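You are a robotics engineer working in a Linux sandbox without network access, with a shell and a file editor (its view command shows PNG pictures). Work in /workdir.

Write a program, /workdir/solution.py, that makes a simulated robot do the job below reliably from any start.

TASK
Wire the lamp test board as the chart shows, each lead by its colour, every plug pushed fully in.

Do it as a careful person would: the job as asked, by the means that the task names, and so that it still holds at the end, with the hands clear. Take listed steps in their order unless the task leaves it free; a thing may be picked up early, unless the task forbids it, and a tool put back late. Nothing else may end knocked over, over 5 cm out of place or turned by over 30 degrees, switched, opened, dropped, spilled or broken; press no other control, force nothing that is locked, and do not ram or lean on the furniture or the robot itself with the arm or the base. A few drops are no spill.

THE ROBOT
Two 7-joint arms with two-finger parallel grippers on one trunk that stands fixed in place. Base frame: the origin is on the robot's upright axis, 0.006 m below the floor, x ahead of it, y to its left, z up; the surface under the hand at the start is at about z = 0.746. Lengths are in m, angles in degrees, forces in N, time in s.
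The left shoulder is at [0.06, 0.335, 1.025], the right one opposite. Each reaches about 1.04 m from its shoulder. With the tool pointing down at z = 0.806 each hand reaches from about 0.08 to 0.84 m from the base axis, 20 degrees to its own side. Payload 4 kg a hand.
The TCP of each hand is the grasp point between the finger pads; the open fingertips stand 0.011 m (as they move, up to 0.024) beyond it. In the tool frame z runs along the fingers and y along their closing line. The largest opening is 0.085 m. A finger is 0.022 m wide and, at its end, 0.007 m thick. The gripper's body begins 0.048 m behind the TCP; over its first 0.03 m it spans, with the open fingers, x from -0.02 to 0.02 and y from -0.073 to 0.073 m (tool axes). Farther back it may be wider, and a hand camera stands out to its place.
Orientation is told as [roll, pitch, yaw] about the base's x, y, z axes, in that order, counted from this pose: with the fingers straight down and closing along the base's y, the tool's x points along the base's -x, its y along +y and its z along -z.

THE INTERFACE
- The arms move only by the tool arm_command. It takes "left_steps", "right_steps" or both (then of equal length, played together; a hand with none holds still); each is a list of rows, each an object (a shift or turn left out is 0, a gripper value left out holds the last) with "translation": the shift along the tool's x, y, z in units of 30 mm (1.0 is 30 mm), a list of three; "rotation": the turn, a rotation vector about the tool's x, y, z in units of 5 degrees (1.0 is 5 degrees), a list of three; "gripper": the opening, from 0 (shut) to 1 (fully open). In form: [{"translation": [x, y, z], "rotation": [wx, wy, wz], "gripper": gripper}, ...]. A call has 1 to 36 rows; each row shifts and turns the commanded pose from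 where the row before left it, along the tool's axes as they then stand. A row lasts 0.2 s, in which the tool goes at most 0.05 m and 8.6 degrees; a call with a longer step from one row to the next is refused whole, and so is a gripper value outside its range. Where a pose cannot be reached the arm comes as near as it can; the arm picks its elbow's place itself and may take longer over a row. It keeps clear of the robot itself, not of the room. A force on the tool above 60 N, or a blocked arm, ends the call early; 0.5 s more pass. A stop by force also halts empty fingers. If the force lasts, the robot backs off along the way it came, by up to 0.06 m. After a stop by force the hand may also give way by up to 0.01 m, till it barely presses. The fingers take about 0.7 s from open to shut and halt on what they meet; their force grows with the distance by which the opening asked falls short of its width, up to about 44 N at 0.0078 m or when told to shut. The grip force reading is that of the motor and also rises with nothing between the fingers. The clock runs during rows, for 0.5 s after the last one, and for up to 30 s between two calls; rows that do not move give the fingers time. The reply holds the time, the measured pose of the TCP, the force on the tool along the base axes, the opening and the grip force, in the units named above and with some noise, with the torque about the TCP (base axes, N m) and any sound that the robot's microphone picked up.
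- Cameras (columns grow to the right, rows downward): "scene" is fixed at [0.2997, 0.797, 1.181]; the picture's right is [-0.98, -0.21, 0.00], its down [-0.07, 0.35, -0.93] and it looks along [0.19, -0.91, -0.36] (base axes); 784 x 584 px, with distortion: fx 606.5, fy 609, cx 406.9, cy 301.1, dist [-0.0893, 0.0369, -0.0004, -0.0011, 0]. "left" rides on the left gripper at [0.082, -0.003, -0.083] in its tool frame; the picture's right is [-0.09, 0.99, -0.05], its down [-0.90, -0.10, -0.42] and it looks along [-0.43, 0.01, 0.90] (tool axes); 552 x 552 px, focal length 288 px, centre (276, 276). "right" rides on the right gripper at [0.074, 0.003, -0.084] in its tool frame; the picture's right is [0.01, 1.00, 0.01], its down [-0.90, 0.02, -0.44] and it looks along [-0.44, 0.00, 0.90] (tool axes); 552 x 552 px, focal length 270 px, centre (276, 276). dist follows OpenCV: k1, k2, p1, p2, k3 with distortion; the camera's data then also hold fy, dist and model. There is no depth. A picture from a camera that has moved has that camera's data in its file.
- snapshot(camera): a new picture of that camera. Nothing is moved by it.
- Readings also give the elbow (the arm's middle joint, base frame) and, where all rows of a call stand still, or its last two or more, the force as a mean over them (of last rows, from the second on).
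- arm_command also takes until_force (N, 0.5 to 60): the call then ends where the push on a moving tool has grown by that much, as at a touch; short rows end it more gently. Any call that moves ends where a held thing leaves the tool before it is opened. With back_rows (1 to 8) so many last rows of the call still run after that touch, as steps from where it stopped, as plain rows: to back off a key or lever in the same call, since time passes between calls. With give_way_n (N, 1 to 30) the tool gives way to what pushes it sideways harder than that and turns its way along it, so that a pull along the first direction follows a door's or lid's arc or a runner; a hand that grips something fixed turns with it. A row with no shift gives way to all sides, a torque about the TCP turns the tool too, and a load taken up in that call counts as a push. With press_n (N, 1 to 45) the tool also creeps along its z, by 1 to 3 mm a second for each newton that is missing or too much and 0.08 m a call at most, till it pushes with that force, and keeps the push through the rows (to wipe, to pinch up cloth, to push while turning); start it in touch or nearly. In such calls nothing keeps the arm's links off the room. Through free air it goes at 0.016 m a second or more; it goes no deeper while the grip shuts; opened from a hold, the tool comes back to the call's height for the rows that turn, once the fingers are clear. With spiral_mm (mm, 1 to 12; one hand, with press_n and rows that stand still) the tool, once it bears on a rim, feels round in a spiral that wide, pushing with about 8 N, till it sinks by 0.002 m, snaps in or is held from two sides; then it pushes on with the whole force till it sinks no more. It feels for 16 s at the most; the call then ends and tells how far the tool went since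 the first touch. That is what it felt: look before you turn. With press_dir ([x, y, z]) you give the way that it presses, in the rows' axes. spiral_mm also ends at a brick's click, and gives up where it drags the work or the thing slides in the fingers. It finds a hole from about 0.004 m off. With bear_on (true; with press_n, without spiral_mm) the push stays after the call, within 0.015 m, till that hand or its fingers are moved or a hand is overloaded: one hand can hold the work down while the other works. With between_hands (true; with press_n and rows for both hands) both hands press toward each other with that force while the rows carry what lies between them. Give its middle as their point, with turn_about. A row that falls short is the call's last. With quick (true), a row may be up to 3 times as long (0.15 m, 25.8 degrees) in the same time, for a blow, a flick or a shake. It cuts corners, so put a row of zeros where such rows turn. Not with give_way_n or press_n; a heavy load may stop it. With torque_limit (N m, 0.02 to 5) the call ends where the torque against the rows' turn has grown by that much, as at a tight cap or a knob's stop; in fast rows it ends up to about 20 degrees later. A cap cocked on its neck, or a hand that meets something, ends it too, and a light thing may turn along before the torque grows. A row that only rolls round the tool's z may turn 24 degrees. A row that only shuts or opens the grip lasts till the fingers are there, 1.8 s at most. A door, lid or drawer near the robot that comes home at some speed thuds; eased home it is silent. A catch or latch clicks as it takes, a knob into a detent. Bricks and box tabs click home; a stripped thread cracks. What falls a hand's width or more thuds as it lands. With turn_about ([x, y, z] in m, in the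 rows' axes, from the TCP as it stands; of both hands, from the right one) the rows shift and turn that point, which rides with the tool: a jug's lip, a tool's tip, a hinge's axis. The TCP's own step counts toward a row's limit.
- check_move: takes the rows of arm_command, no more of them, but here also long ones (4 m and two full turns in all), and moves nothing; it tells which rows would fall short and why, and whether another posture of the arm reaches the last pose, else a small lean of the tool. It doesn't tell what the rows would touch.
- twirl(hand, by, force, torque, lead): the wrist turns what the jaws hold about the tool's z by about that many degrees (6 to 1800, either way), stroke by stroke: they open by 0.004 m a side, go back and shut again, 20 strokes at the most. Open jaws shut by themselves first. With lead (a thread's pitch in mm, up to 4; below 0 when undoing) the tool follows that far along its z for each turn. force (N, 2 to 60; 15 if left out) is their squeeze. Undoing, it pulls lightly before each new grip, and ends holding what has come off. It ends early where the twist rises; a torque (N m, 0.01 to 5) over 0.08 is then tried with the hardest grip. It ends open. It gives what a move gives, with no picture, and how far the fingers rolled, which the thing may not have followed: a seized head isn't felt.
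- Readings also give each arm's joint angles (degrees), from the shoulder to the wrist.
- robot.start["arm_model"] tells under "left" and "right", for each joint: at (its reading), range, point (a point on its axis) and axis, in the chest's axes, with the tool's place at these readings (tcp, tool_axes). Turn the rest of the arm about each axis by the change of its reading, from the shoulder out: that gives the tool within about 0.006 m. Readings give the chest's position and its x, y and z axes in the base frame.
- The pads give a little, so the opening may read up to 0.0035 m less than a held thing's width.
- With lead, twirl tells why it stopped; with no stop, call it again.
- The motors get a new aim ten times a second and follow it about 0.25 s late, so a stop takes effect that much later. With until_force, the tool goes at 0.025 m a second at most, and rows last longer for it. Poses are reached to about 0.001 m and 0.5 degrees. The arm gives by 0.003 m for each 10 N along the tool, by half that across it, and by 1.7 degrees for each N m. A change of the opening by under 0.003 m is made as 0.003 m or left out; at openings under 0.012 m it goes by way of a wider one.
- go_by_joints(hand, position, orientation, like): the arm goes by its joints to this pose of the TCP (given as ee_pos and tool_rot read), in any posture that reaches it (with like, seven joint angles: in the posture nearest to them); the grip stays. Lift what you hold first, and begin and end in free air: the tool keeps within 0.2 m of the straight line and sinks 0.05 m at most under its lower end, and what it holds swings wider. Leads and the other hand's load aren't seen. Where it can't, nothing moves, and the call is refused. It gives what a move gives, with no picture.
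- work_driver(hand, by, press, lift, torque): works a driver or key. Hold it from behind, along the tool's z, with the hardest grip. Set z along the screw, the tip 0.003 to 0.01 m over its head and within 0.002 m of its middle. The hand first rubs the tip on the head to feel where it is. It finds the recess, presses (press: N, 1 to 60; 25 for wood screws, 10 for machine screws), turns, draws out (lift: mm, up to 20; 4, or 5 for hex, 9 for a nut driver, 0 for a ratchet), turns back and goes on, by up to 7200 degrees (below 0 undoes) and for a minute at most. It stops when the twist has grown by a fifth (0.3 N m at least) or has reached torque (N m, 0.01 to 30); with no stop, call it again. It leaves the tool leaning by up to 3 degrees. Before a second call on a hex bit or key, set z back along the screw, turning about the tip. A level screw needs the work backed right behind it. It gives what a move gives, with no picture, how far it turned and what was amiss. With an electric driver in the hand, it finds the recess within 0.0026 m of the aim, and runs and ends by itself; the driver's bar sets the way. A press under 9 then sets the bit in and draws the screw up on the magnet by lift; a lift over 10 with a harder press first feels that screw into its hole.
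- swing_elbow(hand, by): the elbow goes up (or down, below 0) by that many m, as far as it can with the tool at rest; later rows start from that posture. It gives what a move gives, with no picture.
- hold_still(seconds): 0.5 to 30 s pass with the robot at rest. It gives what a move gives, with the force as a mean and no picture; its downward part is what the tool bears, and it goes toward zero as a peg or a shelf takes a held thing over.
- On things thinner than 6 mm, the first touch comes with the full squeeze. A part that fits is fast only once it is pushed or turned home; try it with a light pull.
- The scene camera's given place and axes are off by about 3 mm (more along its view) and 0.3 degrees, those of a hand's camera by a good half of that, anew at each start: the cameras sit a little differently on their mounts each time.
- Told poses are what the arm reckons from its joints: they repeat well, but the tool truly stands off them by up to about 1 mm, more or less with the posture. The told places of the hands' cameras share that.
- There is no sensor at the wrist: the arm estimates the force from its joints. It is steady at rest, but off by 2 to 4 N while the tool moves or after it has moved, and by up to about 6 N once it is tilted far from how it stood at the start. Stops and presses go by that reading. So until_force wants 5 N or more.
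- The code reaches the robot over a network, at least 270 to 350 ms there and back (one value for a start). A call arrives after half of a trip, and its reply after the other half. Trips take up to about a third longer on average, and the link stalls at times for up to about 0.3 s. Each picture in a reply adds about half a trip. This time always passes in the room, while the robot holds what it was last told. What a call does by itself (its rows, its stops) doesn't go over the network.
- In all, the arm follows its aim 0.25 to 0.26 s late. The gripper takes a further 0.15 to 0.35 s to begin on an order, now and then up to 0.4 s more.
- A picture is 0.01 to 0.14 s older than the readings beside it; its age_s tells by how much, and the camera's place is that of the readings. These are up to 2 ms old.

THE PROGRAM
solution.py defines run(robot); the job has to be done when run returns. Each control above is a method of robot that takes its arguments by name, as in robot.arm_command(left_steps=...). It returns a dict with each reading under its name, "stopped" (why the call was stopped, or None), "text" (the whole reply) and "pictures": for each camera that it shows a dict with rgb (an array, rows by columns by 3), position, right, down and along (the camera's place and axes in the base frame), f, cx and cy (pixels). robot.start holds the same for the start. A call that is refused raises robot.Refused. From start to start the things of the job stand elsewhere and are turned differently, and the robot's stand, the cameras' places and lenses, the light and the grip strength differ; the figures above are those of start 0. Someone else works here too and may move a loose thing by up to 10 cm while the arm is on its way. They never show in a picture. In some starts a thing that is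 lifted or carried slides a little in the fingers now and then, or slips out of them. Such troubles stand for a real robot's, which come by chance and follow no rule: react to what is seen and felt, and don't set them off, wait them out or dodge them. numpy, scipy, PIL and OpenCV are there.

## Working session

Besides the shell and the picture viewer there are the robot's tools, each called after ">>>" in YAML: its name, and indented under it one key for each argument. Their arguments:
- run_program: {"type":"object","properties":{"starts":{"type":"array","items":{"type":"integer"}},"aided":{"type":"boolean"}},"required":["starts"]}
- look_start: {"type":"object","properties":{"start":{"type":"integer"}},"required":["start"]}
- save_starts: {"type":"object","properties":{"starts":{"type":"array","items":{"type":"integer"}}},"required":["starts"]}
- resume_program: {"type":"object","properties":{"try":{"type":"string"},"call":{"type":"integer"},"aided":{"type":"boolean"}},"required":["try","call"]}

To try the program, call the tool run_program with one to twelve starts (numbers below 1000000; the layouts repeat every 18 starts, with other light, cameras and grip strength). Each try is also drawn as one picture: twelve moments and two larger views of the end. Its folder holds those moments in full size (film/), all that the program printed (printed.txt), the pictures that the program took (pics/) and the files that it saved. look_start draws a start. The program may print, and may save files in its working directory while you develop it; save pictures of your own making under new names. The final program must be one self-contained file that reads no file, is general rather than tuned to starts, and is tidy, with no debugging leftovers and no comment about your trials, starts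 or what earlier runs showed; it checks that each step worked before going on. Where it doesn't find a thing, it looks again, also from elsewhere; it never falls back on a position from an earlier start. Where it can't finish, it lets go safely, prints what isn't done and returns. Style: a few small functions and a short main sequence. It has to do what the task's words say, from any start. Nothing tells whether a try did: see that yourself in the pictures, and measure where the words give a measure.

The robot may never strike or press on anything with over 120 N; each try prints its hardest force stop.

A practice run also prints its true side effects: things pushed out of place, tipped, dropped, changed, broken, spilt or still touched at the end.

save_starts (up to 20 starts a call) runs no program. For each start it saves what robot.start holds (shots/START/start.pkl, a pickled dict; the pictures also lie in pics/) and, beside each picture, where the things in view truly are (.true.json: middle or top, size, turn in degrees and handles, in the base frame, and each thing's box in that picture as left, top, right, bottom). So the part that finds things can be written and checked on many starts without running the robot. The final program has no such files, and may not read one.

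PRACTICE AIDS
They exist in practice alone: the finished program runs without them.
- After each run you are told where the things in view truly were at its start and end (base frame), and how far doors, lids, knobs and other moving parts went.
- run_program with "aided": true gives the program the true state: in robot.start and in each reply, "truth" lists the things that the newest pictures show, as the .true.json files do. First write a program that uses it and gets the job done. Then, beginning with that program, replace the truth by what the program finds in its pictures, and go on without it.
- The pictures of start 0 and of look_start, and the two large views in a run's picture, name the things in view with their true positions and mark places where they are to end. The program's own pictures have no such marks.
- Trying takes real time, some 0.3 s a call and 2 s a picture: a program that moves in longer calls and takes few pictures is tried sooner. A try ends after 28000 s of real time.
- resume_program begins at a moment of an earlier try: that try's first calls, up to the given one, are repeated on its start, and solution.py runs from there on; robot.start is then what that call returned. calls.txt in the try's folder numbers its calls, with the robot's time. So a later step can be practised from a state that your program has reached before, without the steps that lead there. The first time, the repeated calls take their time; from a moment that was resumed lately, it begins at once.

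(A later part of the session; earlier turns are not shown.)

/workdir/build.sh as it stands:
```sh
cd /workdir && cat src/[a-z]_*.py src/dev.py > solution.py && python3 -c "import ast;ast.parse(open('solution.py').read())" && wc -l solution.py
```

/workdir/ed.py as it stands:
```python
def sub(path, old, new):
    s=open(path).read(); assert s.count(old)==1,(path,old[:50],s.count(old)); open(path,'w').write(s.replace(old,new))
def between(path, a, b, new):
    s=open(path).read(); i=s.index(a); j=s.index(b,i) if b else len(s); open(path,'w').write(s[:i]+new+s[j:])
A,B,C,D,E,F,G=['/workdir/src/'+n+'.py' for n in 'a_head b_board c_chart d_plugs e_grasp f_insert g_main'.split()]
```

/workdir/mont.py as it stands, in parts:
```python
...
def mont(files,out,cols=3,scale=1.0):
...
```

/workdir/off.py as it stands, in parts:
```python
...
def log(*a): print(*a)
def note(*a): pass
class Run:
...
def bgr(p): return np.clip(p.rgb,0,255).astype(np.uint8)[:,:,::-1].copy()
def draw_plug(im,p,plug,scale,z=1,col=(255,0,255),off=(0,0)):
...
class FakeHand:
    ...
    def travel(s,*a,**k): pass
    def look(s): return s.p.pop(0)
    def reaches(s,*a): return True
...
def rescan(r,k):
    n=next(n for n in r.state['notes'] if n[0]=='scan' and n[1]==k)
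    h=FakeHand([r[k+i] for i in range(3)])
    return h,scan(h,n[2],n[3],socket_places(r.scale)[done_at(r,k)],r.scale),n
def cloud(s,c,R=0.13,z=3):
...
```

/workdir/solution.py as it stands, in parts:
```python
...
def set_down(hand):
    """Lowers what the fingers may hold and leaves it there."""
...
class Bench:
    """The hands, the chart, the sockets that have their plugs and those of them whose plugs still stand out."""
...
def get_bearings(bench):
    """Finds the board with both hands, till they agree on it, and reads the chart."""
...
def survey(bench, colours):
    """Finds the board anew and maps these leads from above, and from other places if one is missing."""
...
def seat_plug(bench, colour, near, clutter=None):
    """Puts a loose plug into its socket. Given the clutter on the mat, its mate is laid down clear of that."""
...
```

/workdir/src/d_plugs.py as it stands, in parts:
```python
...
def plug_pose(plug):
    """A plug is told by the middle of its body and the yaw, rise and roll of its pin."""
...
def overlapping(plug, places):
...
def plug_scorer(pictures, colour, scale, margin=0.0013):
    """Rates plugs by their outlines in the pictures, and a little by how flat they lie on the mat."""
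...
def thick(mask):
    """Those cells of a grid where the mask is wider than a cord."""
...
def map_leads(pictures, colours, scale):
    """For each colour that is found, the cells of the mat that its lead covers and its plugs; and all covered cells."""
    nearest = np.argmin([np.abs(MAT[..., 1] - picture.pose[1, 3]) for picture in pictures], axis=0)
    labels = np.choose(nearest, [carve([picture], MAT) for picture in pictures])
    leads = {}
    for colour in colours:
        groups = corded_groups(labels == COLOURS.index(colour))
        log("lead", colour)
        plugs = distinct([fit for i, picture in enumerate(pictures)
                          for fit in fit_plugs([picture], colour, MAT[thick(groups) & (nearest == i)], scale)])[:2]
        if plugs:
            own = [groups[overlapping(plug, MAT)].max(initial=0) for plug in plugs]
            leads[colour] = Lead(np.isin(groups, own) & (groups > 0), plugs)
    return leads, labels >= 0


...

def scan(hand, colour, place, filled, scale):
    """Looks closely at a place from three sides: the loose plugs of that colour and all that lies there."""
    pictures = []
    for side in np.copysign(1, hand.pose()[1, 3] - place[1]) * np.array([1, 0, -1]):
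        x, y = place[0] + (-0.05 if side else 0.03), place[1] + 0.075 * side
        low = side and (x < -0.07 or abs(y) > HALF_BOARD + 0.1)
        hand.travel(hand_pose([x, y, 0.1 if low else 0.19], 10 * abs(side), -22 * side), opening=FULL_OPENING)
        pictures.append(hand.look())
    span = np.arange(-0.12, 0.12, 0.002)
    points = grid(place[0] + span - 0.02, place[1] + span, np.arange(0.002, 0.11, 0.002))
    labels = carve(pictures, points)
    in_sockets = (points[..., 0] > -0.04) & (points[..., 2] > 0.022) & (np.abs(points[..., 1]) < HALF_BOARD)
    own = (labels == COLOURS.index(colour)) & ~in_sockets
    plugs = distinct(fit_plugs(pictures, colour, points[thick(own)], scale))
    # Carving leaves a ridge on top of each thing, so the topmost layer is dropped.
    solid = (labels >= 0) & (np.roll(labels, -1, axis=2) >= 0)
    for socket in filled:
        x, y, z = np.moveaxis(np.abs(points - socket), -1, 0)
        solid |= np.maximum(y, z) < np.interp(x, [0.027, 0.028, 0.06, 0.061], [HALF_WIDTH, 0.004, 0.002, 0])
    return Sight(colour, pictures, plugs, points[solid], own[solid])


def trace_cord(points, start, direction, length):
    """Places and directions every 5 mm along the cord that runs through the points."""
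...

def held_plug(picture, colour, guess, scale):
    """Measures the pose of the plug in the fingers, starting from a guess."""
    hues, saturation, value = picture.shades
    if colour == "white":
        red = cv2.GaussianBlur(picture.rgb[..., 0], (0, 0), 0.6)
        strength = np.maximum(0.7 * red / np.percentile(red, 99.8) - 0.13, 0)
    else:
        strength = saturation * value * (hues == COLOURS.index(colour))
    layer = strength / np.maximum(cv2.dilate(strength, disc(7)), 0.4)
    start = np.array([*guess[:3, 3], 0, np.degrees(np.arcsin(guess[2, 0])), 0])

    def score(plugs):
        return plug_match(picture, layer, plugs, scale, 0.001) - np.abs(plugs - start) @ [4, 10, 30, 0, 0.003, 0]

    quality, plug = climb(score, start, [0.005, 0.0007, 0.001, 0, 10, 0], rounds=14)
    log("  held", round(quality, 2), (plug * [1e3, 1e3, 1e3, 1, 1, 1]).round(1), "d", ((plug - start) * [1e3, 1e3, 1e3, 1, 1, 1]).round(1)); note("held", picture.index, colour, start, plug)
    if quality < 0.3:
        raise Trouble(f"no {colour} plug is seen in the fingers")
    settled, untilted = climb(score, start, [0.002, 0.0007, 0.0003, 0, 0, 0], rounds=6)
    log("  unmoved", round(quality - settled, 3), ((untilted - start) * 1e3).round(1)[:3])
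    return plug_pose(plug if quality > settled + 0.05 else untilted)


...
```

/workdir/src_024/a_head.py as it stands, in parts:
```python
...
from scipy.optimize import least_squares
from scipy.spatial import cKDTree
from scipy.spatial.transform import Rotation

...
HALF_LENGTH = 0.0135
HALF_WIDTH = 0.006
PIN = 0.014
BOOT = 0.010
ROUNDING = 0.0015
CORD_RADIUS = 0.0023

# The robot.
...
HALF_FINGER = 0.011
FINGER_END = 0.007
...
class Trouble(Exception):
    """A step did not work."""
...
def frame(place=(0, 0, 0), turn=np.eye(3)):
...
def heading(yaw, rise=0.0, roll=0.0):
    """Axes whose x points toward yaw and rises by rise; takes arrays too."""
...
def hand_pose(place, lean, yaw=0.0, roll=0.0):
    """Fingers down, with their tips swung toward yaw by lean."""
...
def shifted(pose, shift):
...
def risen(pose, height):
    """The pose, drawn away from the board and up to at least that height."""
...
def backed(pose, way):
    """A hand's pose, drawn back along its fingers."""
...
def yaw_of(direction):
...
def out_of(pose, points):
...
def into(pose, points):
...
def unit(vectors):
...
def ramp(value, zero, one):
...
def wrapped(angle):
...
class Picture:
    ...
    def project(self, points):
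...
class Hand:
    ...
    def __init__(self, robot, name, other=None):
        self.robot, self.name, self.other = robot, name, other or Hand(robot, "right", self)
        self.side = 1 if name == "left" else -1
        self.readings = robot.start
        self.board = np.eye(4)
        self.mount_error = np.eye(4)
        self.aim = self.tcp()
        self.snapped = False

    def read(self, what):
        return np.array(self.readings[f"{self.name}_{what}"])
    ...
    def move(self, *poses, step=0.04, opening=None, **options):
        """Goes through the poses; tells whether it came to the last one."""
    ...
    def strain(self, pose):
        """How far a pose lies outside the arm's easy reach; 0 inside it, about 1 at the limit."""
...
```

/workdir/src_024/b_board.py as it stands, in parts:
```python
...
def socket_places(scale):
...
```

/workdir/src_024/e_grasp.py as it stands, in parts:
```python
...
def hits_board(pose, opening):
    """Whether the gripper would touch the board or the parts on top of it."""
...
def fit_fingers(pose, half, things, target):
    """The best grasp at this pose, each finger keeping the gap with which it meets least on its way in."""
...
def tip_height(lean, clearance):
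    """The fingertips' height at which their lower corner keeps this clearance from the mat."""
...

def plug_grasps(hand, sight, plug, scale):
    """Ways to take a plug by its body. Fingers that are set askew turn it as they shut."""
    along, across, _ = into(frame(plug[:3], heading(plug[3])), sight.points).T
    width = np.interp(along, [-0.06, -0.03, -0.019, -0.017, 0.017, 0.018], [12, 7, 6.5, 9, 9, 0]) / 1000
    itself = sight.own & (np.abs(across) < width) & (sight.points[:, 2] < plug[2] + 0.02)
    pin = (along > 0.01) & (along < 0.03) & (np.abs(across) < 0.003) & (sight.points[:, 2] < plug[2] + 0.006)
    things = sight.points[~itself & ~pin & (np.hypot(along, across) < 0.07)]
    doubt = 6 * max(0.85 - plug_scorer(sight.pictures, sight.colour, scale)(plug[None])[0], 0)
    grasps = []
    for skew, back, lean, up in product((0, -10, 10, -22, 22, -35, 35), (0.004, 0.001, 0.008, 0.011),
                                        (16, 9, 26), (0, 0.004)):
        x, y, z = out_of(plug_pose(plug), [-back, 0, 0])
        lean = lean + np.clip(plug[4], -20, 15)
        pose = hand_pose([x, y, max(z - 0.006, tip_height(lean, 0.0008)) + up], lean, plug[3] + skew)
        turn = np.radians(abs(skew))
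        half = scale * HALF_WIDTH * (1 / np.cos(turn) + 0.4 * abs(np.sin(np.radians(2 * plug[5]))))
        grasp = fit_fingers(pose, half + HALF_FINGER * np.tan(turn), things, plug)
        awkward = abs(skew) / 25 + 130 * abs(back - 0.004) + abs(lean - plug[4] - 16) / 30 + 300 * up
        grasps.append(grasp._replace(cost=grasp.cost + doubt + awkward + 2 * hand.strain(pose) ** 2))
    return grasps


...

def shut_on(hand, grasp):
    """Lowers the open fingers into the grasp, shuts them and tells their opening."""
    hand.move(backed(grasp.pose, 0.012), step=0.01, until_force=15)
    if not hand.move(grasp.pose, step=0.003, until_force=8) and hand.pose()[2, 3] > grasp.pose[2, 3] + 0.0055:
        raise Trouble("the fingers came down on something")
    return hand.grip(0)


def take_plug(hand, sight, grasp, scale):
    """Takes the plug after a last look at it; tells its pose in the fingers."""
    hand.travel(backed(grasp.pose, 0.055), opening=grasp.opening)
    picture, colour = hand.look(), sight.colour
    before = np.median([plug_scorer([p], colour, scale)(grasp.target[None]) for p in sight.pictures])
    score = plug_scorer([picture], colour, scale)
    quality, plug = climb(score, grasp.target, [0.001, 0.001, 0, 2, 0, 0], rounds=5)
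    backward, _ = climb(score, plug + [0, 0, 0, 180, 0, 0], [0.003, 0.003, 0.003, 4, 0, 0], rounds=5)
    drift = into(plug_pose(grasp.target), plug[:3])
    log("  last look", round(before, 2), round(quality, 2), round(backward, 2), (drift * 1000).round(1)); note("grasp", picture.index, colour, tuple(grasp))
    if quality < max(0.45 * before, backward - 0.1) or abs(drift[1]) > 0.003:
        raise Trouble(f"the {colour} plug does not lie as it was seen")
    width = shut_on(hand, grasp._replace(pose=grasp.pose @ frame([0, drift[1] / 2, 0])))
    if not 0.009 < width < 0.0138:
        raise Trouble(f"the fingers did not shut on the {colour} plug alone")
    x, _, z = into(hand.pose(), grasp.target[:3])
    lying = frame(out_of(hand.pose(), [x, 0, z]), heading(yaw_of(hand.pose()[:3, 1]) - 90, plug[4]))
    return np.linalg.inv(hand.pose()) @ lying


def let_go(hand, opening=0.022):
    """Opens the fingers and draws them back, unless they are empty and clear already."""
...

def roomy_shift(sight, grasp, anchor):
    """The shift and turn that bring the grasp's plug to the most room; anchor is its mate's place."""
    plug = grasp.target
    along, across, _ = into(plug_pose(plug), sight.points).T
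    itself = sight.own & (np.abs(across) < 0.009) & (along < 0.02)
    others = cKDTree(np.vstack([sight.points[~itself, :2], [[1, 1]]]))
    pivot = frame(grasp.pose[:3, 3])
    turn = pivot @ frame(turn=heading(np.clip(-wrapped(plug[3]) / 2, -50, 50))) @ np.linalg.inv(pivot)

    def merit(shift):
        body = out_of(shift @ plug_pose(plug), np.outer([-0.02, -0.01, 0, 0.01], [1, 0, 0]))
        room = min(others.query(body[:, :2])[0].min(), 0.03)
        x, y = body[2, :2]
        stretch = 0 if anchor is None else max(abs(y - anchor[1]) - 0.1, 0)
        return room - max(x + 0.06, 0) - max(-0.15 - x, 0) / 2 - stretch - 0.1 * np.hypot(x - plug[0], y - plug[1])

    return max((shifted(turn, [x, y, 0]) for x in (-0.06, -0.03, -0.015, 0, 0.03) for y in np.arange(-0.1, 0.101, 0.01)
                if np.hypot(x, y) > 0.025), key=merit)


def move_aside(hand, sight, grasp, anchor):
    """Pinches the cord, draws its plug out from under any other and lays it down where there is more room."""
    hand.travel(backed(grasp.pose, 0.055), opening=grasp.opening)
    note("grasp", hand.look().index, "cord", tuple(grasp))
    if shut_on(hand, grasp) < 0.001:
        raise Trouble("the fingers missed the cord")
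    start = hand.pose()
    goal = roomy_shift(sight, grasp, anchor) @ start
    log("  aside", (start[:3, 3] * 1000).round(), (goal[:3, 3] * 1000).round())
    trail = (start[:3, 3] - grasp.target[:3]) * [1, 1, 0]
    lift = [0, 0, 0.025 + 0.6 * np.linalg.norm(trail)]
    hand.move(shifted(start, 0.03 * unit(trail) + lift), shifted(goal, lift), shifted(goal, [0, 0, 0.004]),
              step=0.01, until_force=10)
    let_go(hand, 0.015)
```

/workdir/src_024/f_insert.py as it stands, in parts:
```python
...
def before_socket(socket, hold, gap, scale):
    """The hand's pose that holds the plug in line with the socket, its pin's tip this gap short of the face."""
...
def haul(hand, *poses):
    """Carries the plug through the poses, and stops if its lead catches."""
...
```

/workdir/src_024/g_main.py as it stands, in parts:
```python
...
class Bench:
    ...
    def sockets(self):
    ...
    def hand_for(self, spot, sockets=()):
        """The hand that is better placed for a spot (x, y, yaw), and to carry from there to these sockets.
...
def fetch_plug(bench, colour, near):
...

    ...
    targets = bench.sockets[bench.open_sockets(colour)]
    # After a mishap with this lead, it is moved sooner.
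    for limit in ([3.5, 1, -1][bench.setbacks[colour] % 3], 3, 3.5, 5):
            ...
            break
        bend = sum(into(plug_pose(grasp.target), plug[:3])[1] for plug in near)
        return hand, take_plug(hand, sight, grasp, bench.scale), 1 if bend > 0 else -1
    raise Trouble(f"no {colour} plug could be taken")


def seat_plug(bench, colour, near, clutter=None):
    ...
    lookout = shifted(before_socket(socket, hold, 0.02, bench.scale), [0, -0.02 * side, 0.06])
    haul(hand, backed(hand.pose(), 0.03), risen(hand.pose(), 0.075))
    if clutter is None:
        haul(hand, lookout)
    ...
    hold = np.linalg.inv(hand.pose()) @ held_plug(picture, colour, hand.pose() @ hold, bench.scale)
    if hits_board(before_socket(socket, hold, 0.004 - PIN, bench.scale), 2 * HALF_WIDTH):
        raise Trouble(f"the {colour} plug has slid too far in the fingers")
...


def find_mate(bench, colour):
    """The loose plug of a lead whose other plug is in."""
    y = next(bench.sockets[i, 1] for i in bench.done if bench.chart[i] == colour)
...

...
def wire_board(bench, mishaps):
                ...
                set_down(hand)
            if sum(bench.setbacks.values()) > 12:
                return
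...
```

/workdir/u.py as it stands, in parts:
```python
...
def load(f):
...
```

View /workdir/v/a.png

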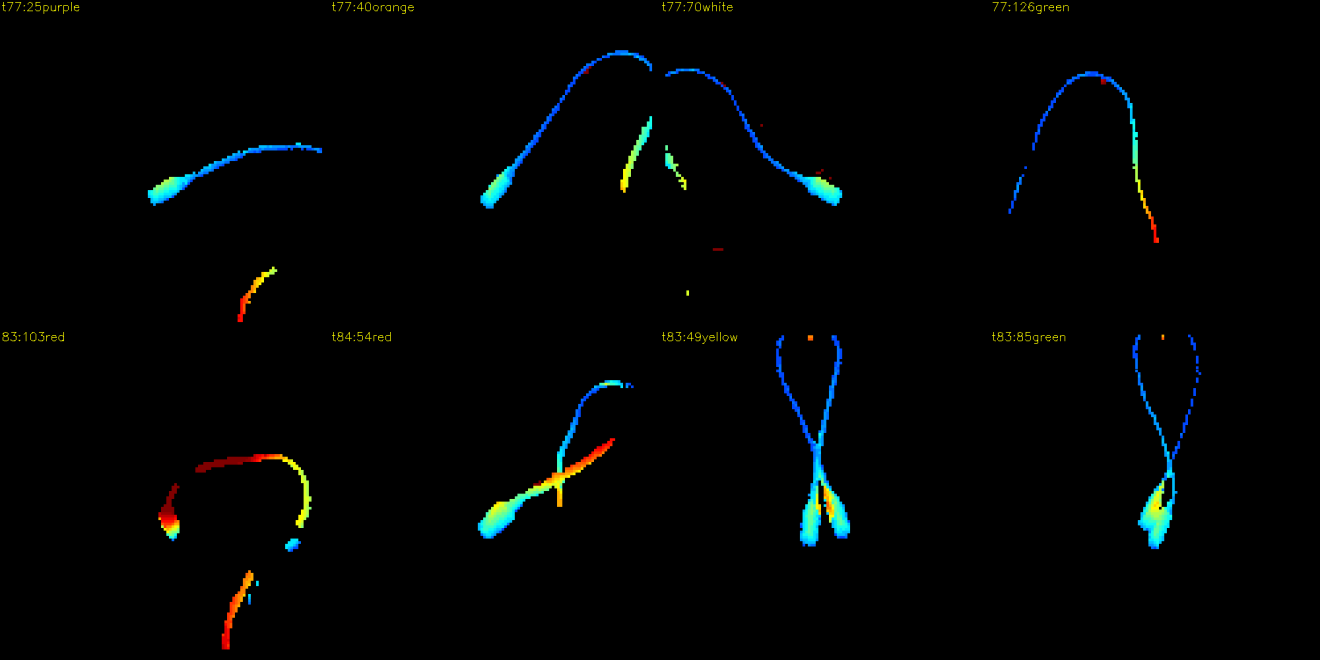

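```bash
cd /workdir && cat > /tmp/p8.py <<'EOF'
import sys; sys.path.insert(0,'/workdir')
from ed import *
sub(A,"from scipy.spatial import cKDTree\n","from scipy.sparse.csgraph import dijkstra\nfrom scipy.spatial import cKDTree\n")
sub(A,"CORD_RADIUS = 0.0023\n","CORD = 0.3\nCORD_RADIUS = 0.0023\n")
sub(A,"        self.snapped = False\n","        self.snapped = False\n        self.tried = np.empty((0, 3))\n")
sub(D,"def held_plug(",'''def free_end(points, socket):
    """Follows a plugged-in cord through the points, across gaps, for when its other plug can't be made out.

    Tells where that plug is thought to be, and places and directions from there back along the cord.
    """
    points = np.vstack([socket - [2 * HALF_LENGTH + BOOT, 0, 0], points])
    tree = cKDTree(points)
    ways = dijkstra(tree.sparse_distance_matrix(tree, 0.032), indices=0)
    sections = [points[np.abs(ways - way) < 0.005] for way in np.arange(0.12, CORD - 0.01, 0.005)]
    places = np.array([section.mean(0) for section in sections if len(section) > 2 and section.std(0).max() < 0.005])
    if len(places) < 6:
        return None, []
    stations = list(zip(places[2:-2], unit(places[:-4] - places[4:])))[::-1]
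    yaw = yaw_of(places[-1] - places[-12:][0])
    rest = CORD + BOOT + HALF_LENGTH - ways[tree.query(places[-1])[1]]
    return np.array([*out_of(frame(places[-1], heading(yaw)), [rest, 0, 0])[:2], HALF_WIDTH, yaw, 0, 0]), stations


def held_plug(''')
between(E,"def plug_grasps(","def shut_on(",'''def off_axis(plug, points):
    """How far the points lie beside a plug with its boot and the start of its cord, seen from above."""
    along, across, _ = into(frame(plug[:3], heading(plug[3])), points).T
    return np.hypot(along - np.clip(along, -0.045, HALF_LENGTH), across)


def plug_grasps(hand, sight, plug, scale):
    """Ways to take a plug by its body. Fingers that are set askew turn it as they shut."""
    along, across, _ = into(frame(plug[:3], heading(plug[3])), sight.points).T
    width = np.interp(along, [-0.06, -0.03, -0.019, -0.017, 0.017, 0.018], [12, 7, 6.5, 9, 9, 0]) / 1000
    itself = sight.own & (np.abs(across) < width) & (sight.points[:, 2] < plug[2] + 0.02)
    for other in sight.plugs:
        itself &= off_axis(plug, sight.points) < off_axis(other, sight.points) + 0.002
    pin = (along > 0.01) & (along < 0.03) & (np.abs(across) < 0.003) & (sight.points[:, 2] < plug[2] + 0.006)
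    things = sight.points[~itself & ~pin & (np.hypot(along, across) < 0.07)]
    doubt = max(0.85 - plug_scorer(sight.pictures, sight.colour, scale)(plug[None])[0], 0)
    risk = 4 * doubt + 30 * doubt ** 2 + abs(plug[4]) / 20
    grasps = []
    for skew, back, lean in product((0, -10, 10, -22, 22), (0.004, 0.001, 0.008), (16, 9, 2)):
        x, y, z = out_of(plug_pose(plug), [-back, 0, 0])
        lean = lean + np.clip(plug[4], -20, 15)
        pose = hand_pose([x, y, max(z - 0.006, tip_height(lean, 0.0008))], lean, plug[3] + skew)
        turn = np.radians(abs(skew))
        half = scale * HALF_WIDTH * (1 / np.cos(turn) + 0.4 * abs(np.sin(np.radians(2 * plug[5]))))
        grasp = fit_fingers(pose, half + HALF_FINGER * np.tan(turn), things, plug)
        awkward = abs(skew) / 20 + 130 * abs(back - 0.004) + ((lean - plug[4] - 16) / 14) ** 2
        seated = before_socket(socket_places(scale)[0], np.linalg.inv(pose) @ plug_pose(plug * [1, 1, 1, 1, 1, 0] + [0, 0, 0, skew, 0, 0]), 0.003 - PIN, scale)
        grasps.append(grasp._replace(cost=grasp.cost + risk + awkward + 2 * hand.strain(pose) ** 2))
    return grasps


def cord_behind(sight, plug):
    pose = plug_pose(plug)
    return trace_cord(sight.points[sight.own], out_of(pose, [-HALF_LENGTH - BOOT, 0, 0]), -pose[:3, 0], 0.13)


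def cord_grasps(hand, sight, plug, stations):
    """Ways to pinch the cord behind a plug; best where it is single and lies on top."""
    if not stations:
        return []
    squash = [1, 1, 0.5]
    line = np.array([place + way * direction for place, direction in stations for way in (-0.005, 0, 0.005)])
    off_line = cKDTree(line * squash).query(sight.points * squash)[0]
    itself = sight.own & (off_line < 0.0058)
    joining = sight.points[sight.own & ~itself & (off_line < 0.012) & ~overlapping(plug, sight.points)]
    grasps = []
    for (place, direction), skew, lean in product(stations[1:-2], (0, -15, 15), (2, 12)):
        yaw = wrapped(2 * yaw_of(direction)) / 2 + skew
        pinch = hand_pose([*place[:2], max(place[2] - 0.009, tip_height(lean, -0.0005))], lean, yaw)
        half = CORD_RADIUS + 0.001 + HALF_FINGER * np.tan(np.radians(abs(skew)))
        grasp = fit_fingers(pinch, half, sight.points[~itself], plug)
        doubled = min((np.linalg.norm(joining - place, axis=1) < 0.022).sum() / 6, 4)
        risk = doubled + ramp(place[2], 0.0055, 0.003) + 5 * direction[2] ** 2
        awkward = abs(skew) / 40 + lean / 25 + 20 * np.linalg.norm(place - plug[:3])
        grasps.append(grasp._replace(cost=grasp.cost + risk + awkward + 2 * hand.strain(pinch) ** 2))
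    return grasps


def easiest(hand, grasps, limit):
    """The cheapest grasp under the limit that the arm reaches, or None. Places that were tried before cost more."""
    def cost(grasp):
        return grasp.cost + 1.5 * (np.linalg.norm(hand.tried - grasp.pose[:3, 3], axis=1) < 0.007).sum()

    for grasp in sorted(grasps, key=cost)[:24:3]:
        log("  grasp", round(cost(grasp), 2), (grasp.pose[:3, 3] * 1000).round(1), "yaw", round(yaw_of(grasp.pose[:3, 1]) - 90), "open", round(grasp.opening * 1000, 1))
        if cost(grasp) > limit:
            break
        if hand.reaches(backed(grasp.pose, 0.06), grasp.pose):
            hand.tried = np.vstack([hand.tried, grasp.pose[:3, 3]])
            return grasp
    return None


''')
s=open(E).read()
s='\n'.join(l for l in s.split('\n') if 'seated = before_socket' not in l).replace("(0.004, 0.001, 0.008), (16, 9, 2))","(0.004, 0.001, 0.008), (16, 9))")
open(E,'w').write(s)
sub(E,"    if not 0.009 < width < 0.0138:","    if not 0.009 < width < 0.0138 + 0.003 * ramp(abs(plug[5]), 15, 25):")
between(E,"def roomy_shift(",None,'''def roomy_shift(sight, grasp, anchor):
    """The shift and turn that bring the grasp's plug to the most room; anchor is its mate's place."""
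    plug = grasp.target
    itself = sight.own & (off_axis(plug, sight.points) < 0.009)
    others = cKDTree(np.vstack([sight.points[~itself, :2], [[1, 1]]]))
    pivot = frame(grasp.pose[:3, 3])
    turn = pivot @ frame(turn=heading(np.clip(-wrapped(plug[3]) / 2, -50, 50))) @ np.linalg.inv(pivot)

    def merit(shift):
        body = out_of(shift @ plug_pose(plug), np.outer([-0.02, -0.01, 0, 0.01], [1, 0, 0]))
        room = min(others.query(body[:, :2])[0].min(), 0.04)
        x, y = body[2, :2]
        stretch = max(abs(y - anchor[1]) - 0.1, 0)
        return room - max(x + 0.07, 0) - max(-0.15 - x, 0) / 2 - stretch - 0.1 * np.hypot(x - plug[0], y - plug[1])

    shifts = product((-0.09, -0.06, -0.03, -0.015, 0, 0.03), np.arange(-0.1, 0.101, 0.01))
    return max((shifted(turn, [x, y, 0]) for x, y in shifts if np.hypot(x, y) > 0.025), key=merit)


def move_aside(hand, sight, grasp, anchor):
    """Pinches the cord, draws its plug out from under any other and lays it down with more room; tells where."""
    plug, shift = grasp.target, roomy_shift(sight, grasp, anchor)
    trail = (grasp.pose[:3, 3] - plug[:3]) * [1, 1, 0]
    lift = [0, 0, 0.025 + 0.6 * np.linalg.norm(trail)]
    drawn, goal = shifted(grasp.pose, 0.03 * unit(trail)), shift @ grasp.pose

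    def tethered(pose):
        way = anchor[:3] - pose[:3, 3]
        return shifted(pose, unit(way) * max(np.linalg.norm(way) + np.linalg.norm(trail) - CORD - 0.02, 0))

    hand.travel(backed(grasp.pose, 0.055), opening=grasp.opening)
    note("grasp", hand.look().index, "cord", tuple(grasp))
    shut_on(hand, grasp)
    log("  aside", (grasp.pose[:3, 3] * 1000).round(), (goal[:3, 3] * 1000).round())
    hand.move(*(tethered(shifted(pose, lift)) for pose in (drawn, goal)), step=0.01, until_force=10)
    hand.move(shifted(hand.pose(), [0, 0, 0.006 - hand.pose()[2, 3]]), step=0.01, until_force=8)
    let_go(hand, 0.015)
    laid = shift @ plug_pose(plug)
    return np.array([*laid[:3, 3], yaw_of(laid[:3, 0]), 0, 0])


''')
sub(D,"def scan(hand, colour, place, filled, scale):\n    \"\"\"Looks closely at a place from three sides: the loose plugs of that colour and all that lies there.\"\"\"","def scan(hand, colour, count, place, filled, scale):\n    \"\"\"Looks closely at a place from three sides: up to count loose plugs of that colour and all that lies there.\"\"\"")
sub(D,"points[thick(own)], scale))\n","points[thick(own)], scale))[:count]\n")
between(G,"    # After a mishap with this lead","        bend = sum(",'''    seated = [bench.sockets[i] for i in bench.done if bench.chart[i] == colour]
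    # After a mishap with this lead, it is moved sooner.
    for limit in ([2.5, 1, -1][bench.setbacks[colour] % 3], 3, 3.5, 5, 7):
        middle = np.mean(near, axis=0) if np.ptp(near, axis=0)[:2].max() < 0.14 else near[0]
        hand = bench.hand_for((*middle[:2], np.clip(middle[3], -80, 80)), targets)
        sight = scan(hand, colour, len(targets), middle, bench.sockets[list(bench.done)], bench.scale)
        near = sight.plugs
        note("scan", sight.pictures[0].index, colour, middle, near)
        grasp = easiest(hand, [grasp for plug in near for grasp in plug_grasps(hand, sight, plug, bench.scale)], limit)
        if grasp:
            bend = sum(into(plug_pose(grasp.target), plug[:3])[1] for plug in near)
            return hand, take_plug(hand, sight, grasp, bench.scale), 1 if bend > 0 else -1
        ends = [(plug, cord_behind(sight, plug)) for plug in near]
        if seated and not any(len(stations) > 8 for _, stations in ends):
            ends.append(free_end(sight.points[sight.own], seated[0]))
        pinch = easiest(hand, [grasp for end in ends for grasp in cord_grasps(hand, sight, *end)], 20)
        if not pinch:
            break
        mates = [] if seated else [plug for plug in near if plug is not pinch.target]
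        near = [move_aside(hand, sight, pinch, [*seated, *mates, pinch.target][0]), *mates]
@@@''')
between(G,"@@@","    raise Trouble(f\"no {colour} plug could","")
sub(G,"    haul(hand, backed(hand.pose(), 0.03), risen(hand.pose(), 0.075))\n","    drawn = backed(hand.pose(), 0.02) @ frame(-0.012 * hold[:3, 0])\n    haul(hand, drawn, risen(drawn, 0.075))\n")
sub(G,"    if hits_board(before_socket(socket, hold, 0.004 - PIN, bench.scale), 2 * HALF_WIDTH):","    if abs(hold[0, 3]) > 0.013 or hits_board(before_socket(socket, hold, 0.004 - PIN, bench.scale), 2 * HALF_WIDTH):")
sub('/workdir/off.py',"scan(h,n[2],n[3],","scan(h,n[2],2-min(1,sum(m[0]=='seated' and m[1]<=k and m[2]==n[2] for m in r.state['notes'])),n[3],")
EOF
python3 /tmp/p8.py && sh build.sh && python3 names.py; grep -n "class FakeHand" -A8 off.py
cat > t9.py <<'EOF'
"""t9.py run:k ...: best plug grasp and pinch for a scan, drawn on its middle picture"""
from off import *
import off,time
off.log=lambda *a:None
ims=[]
for a in sys.argv[1:]:
    name,k=a.split(':'); k=int(k); r=Run(name); t=time.time(); h,s,n=rescan(r,k)
    seated=[socket_places(r.scale)[m[3]] for m in r.state['notes'] if m[0]=='seated' and m[1]<=k and m[2]==n[2]]
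    gs=[g for p in s.plugs for g in plug_grasps(h,s,p,r.scale)]
    ends=[(p,cord_behind(s,p)) for p in s.plugs]
    if seated and not any(len(st)>8 for _,st in ends): ends.append(free_end(s.points[s.own],seated[0]))
    ps=[g for e in ends for g in cord_grasps(h,s,*e)]
    p=s.pictures[1]; im=bgr(p)
    for L,col in((gs,(0,255,255)),(ps,(0,255,0))):
        if not L: continue
        c,pose,op,tg=g=min(L,key=lambda g:g.cost)
        for sd in(1,-1): cv2.polylines(im,[np.int32(p.project(out_of(pose,[[u*HALF_FINGER,sd*(op/2+b*FINGER_END),0] for u,b in[(1,0),(1,1),(-1,1),(-1,0)]])))],True,col,1)
    if ps:
        draw_plug(im,p,tg,r.scale); sh=roomy_shift(s,g,[*seated,*[q for q in s.plugs if q is not tg],tg][0]); l=sh@plug_pose(tg); draw_plug(im,p,np.array([*l[:3,3],yaw_of(l[:3,0]),0,0]),r.scale)
    print(a,n[2],'grasp',round(min([g.cost for g in gs],default=-1),2),'pinch',round(min([g.cost for g in ps],default=-1),2),[len(st) for _,st in ends],(pose[:3,3]*1e3).round(),round(time.time()-t,1),'s')
    ims.append(cv2.resize(im[20:320,130:430],(400,400)))
mont(ims,'v/a.png',4,1)
EOF
python3 t9.py 024_start77:119 024_start77:126 024_start83:103 024_start84:54 024_start83:49 024_start83:57 024_start83:85 024_start83:61
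```

```text
1353 solution.py
undefined set()
unused {'_tm'}
28:class FakeHand:
29-    def __init__(s,pics): s.p=list(pics); s.name=pics[0].meta['hand']; s.side=1 if s.name=='left' else -1; s.board=pics[0].meta['board']
30-    def pose(s): return np.eye(4)
31-    def travel(s,*a,**k): pass
32-    def look(s): return s.p.pop(0)
33-    def reaches(s,*a): return True
34-    strain=Hand.strain
35-def done_at(r,k): return [n[3] for n in r.state['notes'] if n[0]=='seated' and n[1]<=k]
36-def rescan(r,k):
024_start77:119 green grasp 5.92 pinch 1.96 [22] [-73. 151.  -0.] 1.2 s
024_start77:126 green grasp -1 pinch 3.67 [25] [-139.  172.   -0.] 0.7 s
024_start83:103 red grasp 24.9 pinch -1 [0, 0] [-138.  139.   25.] 1.3 s
024_start84:54 red grasp 2.58 pinch 2.15 [18] [-99. 207.  23.] 1.2 s
024_start83:49 yellow grasp 5.09 pinch 2.5 [24, 25] [-230.  -79.   -0.] 1.3 s
024_start83:57 yellow grasp 14.19 pinch 2.3 [19, 20] [-210. -105.   -0.] 1.3 s
024_start83:85 green grasp 8.29 pinch 1.79 [23, 26] [-236.  169.   -0.] 1.4 s
024_start83:61 yellow grasp 5.71 pinch 1.96 [25, 0] [-203. -173.   -0.] 1.3 s
```

View /workdir/v/a.png

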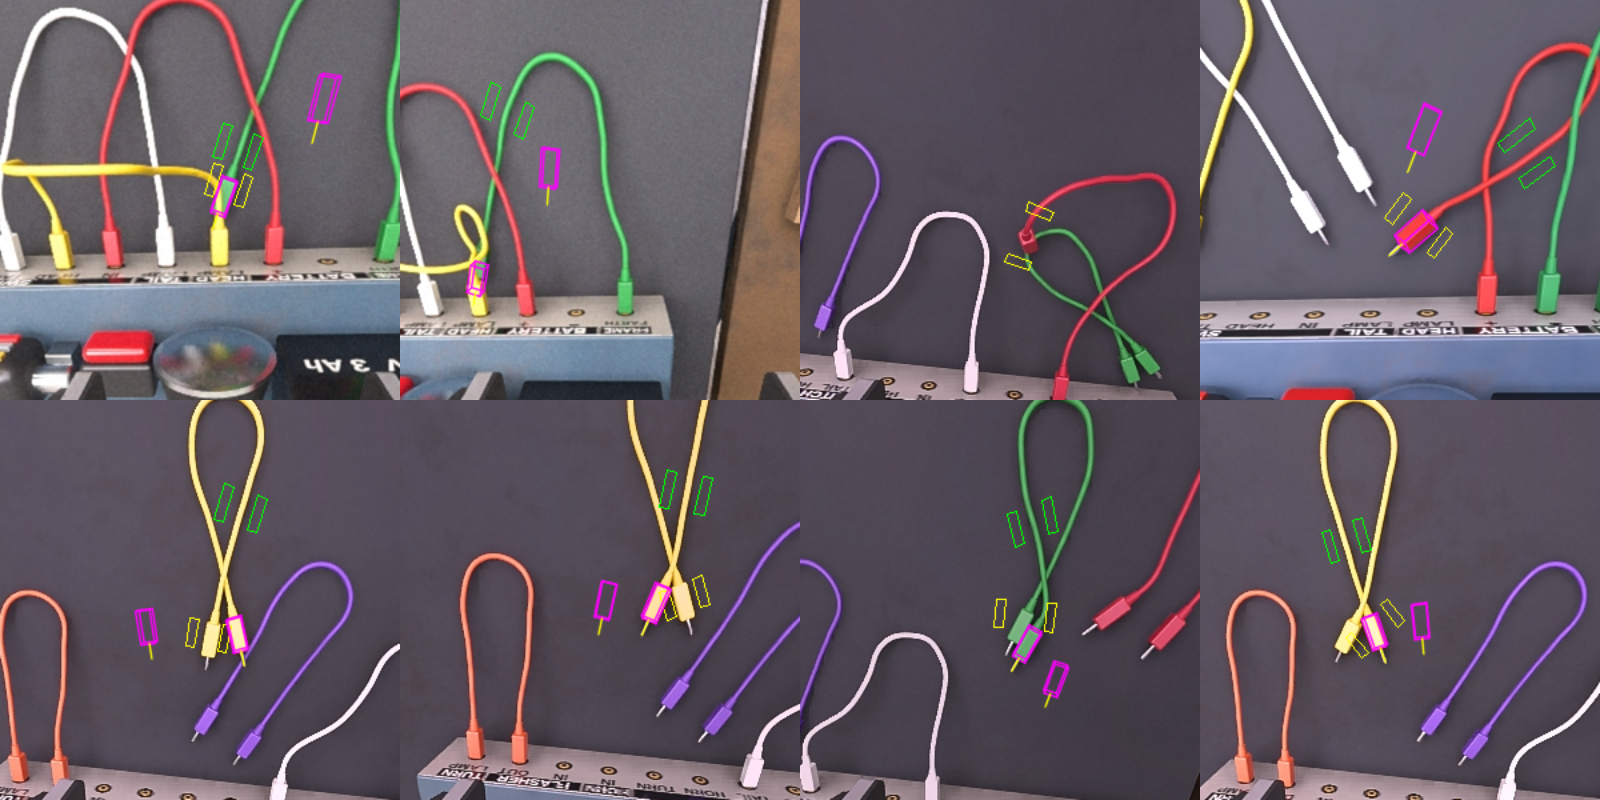

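```bash
cd /workdir && cat > /tmp/p9.py <<'EOF'
import sys; sys.path.insert(0,'/workdir')
from ed import *
sub(D,"    ways = dijkstra(tree.sparse_distance_matrix(tree, 0.032), indices=0)\n","""    for gap in (0.015, 0.025, 0.035, 0.05):
        ways = dijkstra(tree.sparse_distance_matrix(tree, gap), indices=0)
        if ways[np.isfinite(ways)].max() > CORD - 0.06:
            break
""")
between(E,"    def merit(shift):","    shifts = product",'''    line = np.linspace(out_of(plug_pose(plug), [0.01, 0, 0]), grasp.pose[:3, 3], 12)
    on_plug = np.linalg.norm(line - plug[:3], axis=1) < 0.022

    def merit(shift):
        room = np.minimum(others.query(out_of(shift, line)[:, :2])[0], 0.035)
        x, y, _ = out_of(shift, plug[:3])
        astray = max(x + 0.07, 0) + max(-0.15 - x, 0) / 2 + max(abs(y - anchor[1]) - 0.1, 0)
        beside_mate = max(0.07 - np.hypot(x - anchor[0], y - anchor[1]), 0)
        return room[on_plug].min() + room.mean() - astray - beside_mate / 2 - 0.1 * np.hypot(x - plug[0], y - plug[1])

''')
sub(E,"@ np.linalg.inv(pivot)\n\n    line","@ np.linalg.inv(pivot)\n    line")
sub(G,"            if sum(bench.setbacks.values()) > 12:","            if sum(bench.setbacks.values()) > 24:")
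sub(G,"        if plugs:\n            return plugs[:1]","        if plugs and bench.setbacks[colour] % 4 < 3:\n            return plugs[:1]")
sub(G,'"""The loose plug of a lead whose other plug is in."""','"""The loose plug of a lead whose other plug is in; failing that, or after mishaps, the middle of its loop."""')
EOF
python3 /tmp/p9.py && sh build.sh && python3 t9.py 024_start77:126 024_start83:103 024_start83:49  024_start83:85
```

```text
1358 solution.py
024_start77:126 green grasp -1 pinch 3.61 [25] [-86. 149.   2.] 0.7 s
024_start83:103 red grasp 24.9 pinch 2.09 [0, 27] [-179.  167.   47.] 1.6 s
024_start83:49 yellow grasp 5.09 pinch 2.5 [24, 25] [-230.  -79.   -0.] 1.3 s
024_start83:85 green grasp 8.29 pinch 1.79 [23, 26] [-236.  169.   -0.] 1.3 s
```

View /workdir/v/a.png

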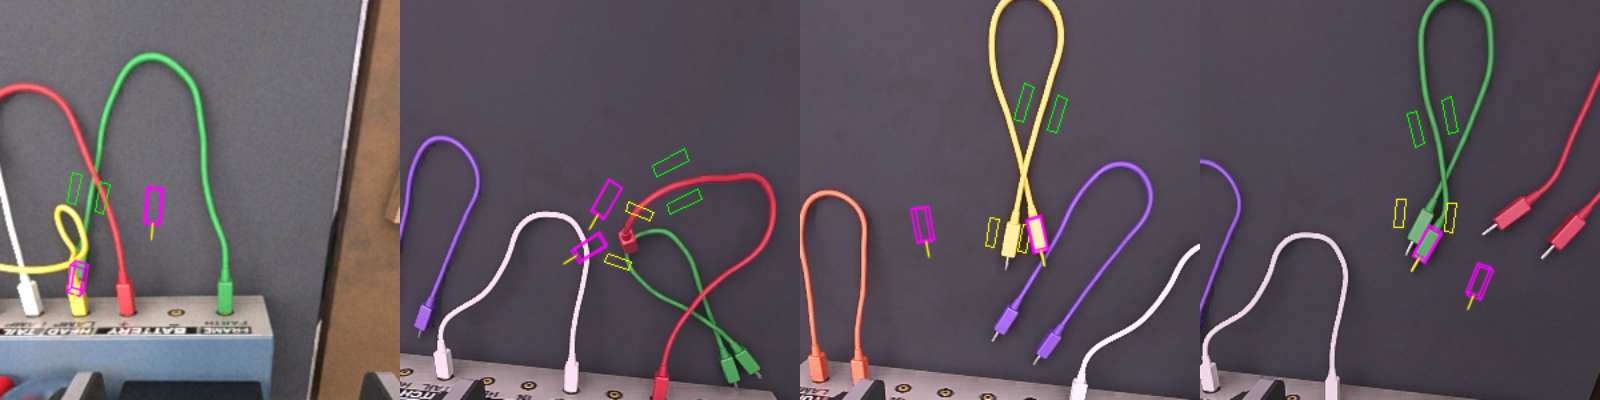

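```bash
cd /workdir && cat > m6.py <<'EOF'
def run(robot):
    bench = Bench(robot)
    get_bearings(bench)
    for colour in ["yellow", "green"]:
        for _ in range(2):
            try:
                leads, covered = survey(bench, [colour])
                seat_plug(bench, colour, leads[colour].plugs, covered & ~leads[colour].cells)
                break
            except Trouble as t:
                log("TROUBLE", t); print(t)
                for hand in bench.hands: set_down(hand)
    print(bench.done, bench.proud)
EOF
sh build.sh && cat m6.py >> solution.py; cat mkres.py
```

```text
1358 solution.py
"""mkres.py run picture_index main.py : builds solution.py for resume_program"""
import sys,pickle,subprocess,numpy as np
meta,state=pickle.load(open(f'runs/{sys.argv[1]}/meta.pkl','rb'))
k=int(sys.argv[2])
H={m['hand']:(m['board'].tolist(),m['mount'].tolist()) for m in meta[:k+1]}
done=[n[3] for n in state.get('notes',[]) if n[0]=='seated' and n[1]<=k]
subprocess.run('sh build.sh',shell=True)
open('solution.py','a').write(f'''
def restored(robot):
    bench=Bench(robot); H={H}
    for h in bench.hands: h.board,h.mount_error=map(np.array,H[h.name])
    bench.scale=_STATE["scale"]={float(state['scale'])}; bench.done=set({[int(d) for d in done]})
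    bench.chart=tuple("green green red yellow white red yellow white blue purple blue purple orange orange".split())
    return bench
'''+open(sys.argv[3]).read())
```

>>> run_program:
  starts: [83,29]

```text
start 83: the program ran to its end; ended at 373 s after 160 calls; force stops 0; side effects: none; picture: runs/025_start83/film.png
truly, at the start (base frame, m): red lead middle [0.448, 0.348, 0.745]; red plug middle [0.535, 0.317, 0.748], turned -131.0 degrees; red plug middle [0.517, 0.274, 0.748], turned -147.0 degrees; green lead middle [0.441, 0.231, 0.746]; green plug middle [0.521, 0.204, 0.748], turned -122.0 degrees; green plug middle [0.536, 0.208, 0.749], turned -124.0 degrees; white lead middle [0.499, 0.058, 0.746]; white plug middle [0.567, 0.108, 0.748], turned -44.0 degrees; white plug middle [0.599, 0.069, 0.748], turned -50.0 degrees; yellow lead middle [0.41, -0.038, 0.746]; yellow plug middle [0.503, -0.056, 0.749], turned -105.0 degrees; yellow plug middle [0.502, -0.033, 0.748], turned -80.0 degrees; purple lead middle [0.509, 0.008, 0.745]; purple plug middle [0.6, -0.029, 0.748], turned -125.0 degrees; purple plug middle [0.574, -0.066, 0.748], turned -126.0 degrees; orange lead middle [0.455, -0.173, 0.745]
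truly, at the end (base frame, m): red lead middle [0.448, 0.348, 0.745]; red plug middle [0.535, 0.317, 0.748], turned -131.0 degrees; red plug middle [0.517, 0.274, 0.748], turned -147.0 degrees; green lead middle [0.573, 0.277, 0.758]; green plug middle [0.685, 0.272, 0.778], turned -99.0 degrees; green plug middle [0.603, 0.177, 0.748], turned -166.0 degrees; white lead middle [0.547, 0.057, 0.747]; white plug middle [0.595, 0.126, 0.748], turned -25.0 degrees; white plug middle [0.645, 0.09, 0.748], turned -38.0 degrees; yellow lead middle [0.549, 0.032, 0.757]; yellow plug middle [0.645, 0.035, 0.778], turned -99.0 degrees; yellow plug middle [0.62, 0.075, 0.748], turned -44.0 degrees; purple lead middle [0.509, 0.008, 0.745]; purple plug middle [0.6, -0.029, 0.748], turned -125.0 degrees; purple plug middle [0.574, -0.066, 0.748], turned -126.0 degrees; orange lead middle [0.455, -0.174, 0.745]
{0, 6} set()

start 29: the program ran to its end; ended at 457 s after 206 calls; force stops 0; side effects: none; picture: runs/025_start29/film.png
truly, at the start (base frame, m): red lead middle [0.448, 0.348, 0.745]; red plug middle [0.534, 0.318, 0.748], turned -132.0 degrees; red plug middle [0.517, 0.274, 0.748], turned -147.0 degrees; green lead middle [0.44, 0.231, 0.746]; green plug middle [0.52, 0.204, 0.748], turned -122.0 degrees; green plug middle [0.535, 0.209, 0.749], turned -123.0 degrees; white lead middle [0.499, 0.058, 0.746]; white plug middle [0.567, 0.107, 0.748], turned -44.0 degrees; white plug middle [0.6, 0.069, 0.748], turned -50.0 degrees; yellow lead middle [0.41, -0.038, 0.746]; yellow plug middle [0.504, -0.052, 0.749], turned -101.0 degrees; yellow plug middle [0.502, -0.033, 0.748], turned -80.0 degrees; purple lead middle [0.509,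 0.008, 0.745]; purple plug middle [0.6, -0.029, 0.748], turned -125.0 degrees; purple plug middle [0.574, -0.066, 0.748], turned -126.0 degrees; orange lead middle [0.454, -0.175, 0.745]
truly, at the end (base frame, m): red lead middle [0.451, 0.348, 0.745]; red plug middle [0.54, 0.314, 0.748], turned -131.0 degrees; red plug middle [0.516, 0.272, 0.748], turned -146.0 degrees; green lead middle [0.572, 0.286, 0.758]; green plug middle [0.686, 0.272, 0.779], turned -100.0 degrees; green plug middle [0.597, 0.189, 0.748], turned -165.0 degrees; white lead middle [0.499, 0.058, 0.746]; white plug middle [0.567, 0.107, 0.748], turned -44.0 degrees; white plug middle [0.6, 0.069, 0.748], turned -50.0 degrees; yellow lead middle [0.543, 0.048, 0.835]; yellow plug middle [0.644, 0.035, 0.779], turned 103.0 degrees; yellow plug middle [0.526, 0.073, 0.764], turned 174.0 degrees; purple lead middle [0.509, 0.008, 0.745]; purple plug middle [0.6, -0.029, 0.748], turned -125.0 degrees; purple plug middle [0.574, -0.066, 0.748], turned -126.0 degrees; orange lead middle [0.456, -0.174, 0.745]
the fingers came down on something
{0, 6} set()
```

```bash
cd /workdir && for s in 83 29; do grep "TROUBLE\|HOME\|TAKEN\|felt\| aside\|  grasp\|  held\|thud" runs/025_start$s/log.txt | cut -c1-100; echo; done; python3 - <<'EOF'
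import pickle
for s in (83,29):
    p,st=pickle.load(open(f'/workdir/runs/025_start{s}/meta.pkl','rb')); print([(n[0],n[1]) for n in st['notes'] if n[0] in('scan','held','survey')])
EOF
```

```text
[p22]   grasp 6.09 [-140.4  -93.9    2. ] yaw -6 open 20.4
[p22]   grasp 2.32 [-230.9  -77.7   -0.1] yaw -13 open 18.6
[p23]   aside [-231.  -78.   -0.] [-261. -128.   -0.]
[p26]   grasp 0.02 [-179.2 -158.3    3.8] yaw -20 open 24.5
[p27] TAKEN yellow left socket 6 side 1
[p28]   held 0.86 [-46.5   0.3  96.4   0.   -0.6   0. ] d [-0.2  0.7 -0.   0.  -0.5  0. ]
[p28]   HOME [-13.   2.   3.] 1.0
[p35]   grasp 9.45 [-171.5  169.8    3.7] yaw 0 open 33.8
[p35]   grasp 1.71 [-231.6  171.    -0.1] yaw 20 open 18.6
[p36]   aside [-232.  171.   -0.] [-232.   81.   -0.]
[p39]   grasp 0.02 [-174.5  152.1    3.8] yaw 22 open 23.8
[p40] TAKEN green left socket 0 side -1
[p41]   held 0.93 [-45.5 279.9  96.4   0.    0.2   0. ] d [ 0.5 -0.4 -0.   0.   0.1  0. ]
[p41]   HOME [-13.  -0.   0.] 1.3

[p22]   grasp 10.5 [-138.6  -91.8    2.1] yaw -2 open 19.2
[p22]   grasp 2.71 [-194.2  -87.7   -0.1] yaw 9 open 18.6
[p23]   aside [-194.  -88.   -0.] [-164. -188.   -0.]
[p26]   grasp 0.19 [-115.  -181.3    3.5] yaw 9 open 23.7
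[p27] TROUBLE the fingers came down on something
[p34]   grasp 7.03 [-112.6 -200.9    6.7] yaw -20 open 19.3
[p34]   grasp 2.3 [-189.6 -172.1   -0.1] yaw -19 open 18.6
[p35]   aside [-190. -172.   -0.] [-160. -262.   -0.]
[p38]   grasp 0.66 [ -80.1 -278.1    4.5] yaw -10 open 23.7
[p39] TAKEN yellow right socket 6 side 1
[p40]   held 0.73 [-45.6  -0.5  95.5   0.   -4.3   0. ] d [ 0.8 -0.7 -0.   0.  -4.1  0. ]
[p40]   HOME [-29.  -3.   2.] 2.4
[p47]   grasp 8.46 [-173.1  167.2    3.6] yaw -21 open 19.4
[p47]   grasp 2.01 [-237.   167.8   -0.1] yaw 21 open 18.6
[p48]   aside [-237.  168.   -0.] [-237.   78.   -0.]
[p51]   grasp 0.02 [-179.2  153.     3.8] yaw 24 open 23.9
[p52] TAKEN green left socket 0 side -1
[p53]   held 0.94 [-47.5 280.5  96.7   0.    0.2   0. ] d [ 0.1  0.1 -0.   0.   0.3  0. ]
[p53]   HOME [-25.  -1.   2.] 0.9

[('survey', 15), ('scan', 19), ('scan', 23), ('held', 27), ('survey', 28), ('scan', 32), ('scan', 36), ('held', 40)]
[('survey', 15), ('scan', 19), ('scan', 23), ('survey', 27), ('scan', 31), ('scan', 35), ('held', 39), ('survey', 40), ('scan', 44), ('scan', 48), ('held', 52)]
```

```bash
cd /workdir && grep "p27\]" runs/025_start29/log.txt | head -5 | cut -c1-250; python3 vm.py 025_start29:26 025_start29:42 025_start83:30
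```

```text
[p27]   last look 0.88 1.1 0.9 [-0.7 -0.2 -0. ]
[p27]    cmd 137.9 l 5 {'until_force': 15} [-118.3 -182.    15. ] [  0.1 -14.2  -1.3] F [-0.  0.  2.] w 0.024 q [ 32  64 -47  70  63  63  93] 
[p27]    cmd 139.7 l 5 {'until_force': 8} [-116.9 -182.3   14.1] [  0.  -14.2  -1.2] F [0. 0. 3.] w 0.024 q [ 32  64 -47  70  63  63  93] ['stopped in row 5 (left hand): the force on the tool changed by as much as was asked; the commanded pose now li
[p27] TROUBLE the fingers came down on something
[p27]    cmd 141.1 l 1  [-117.8 -181.4   13.7] [  0.  -14.3  -1.2] F [-1.  1.  3.] w 0.0321 q [ 32  64 -47  70  63  63  93] 
```

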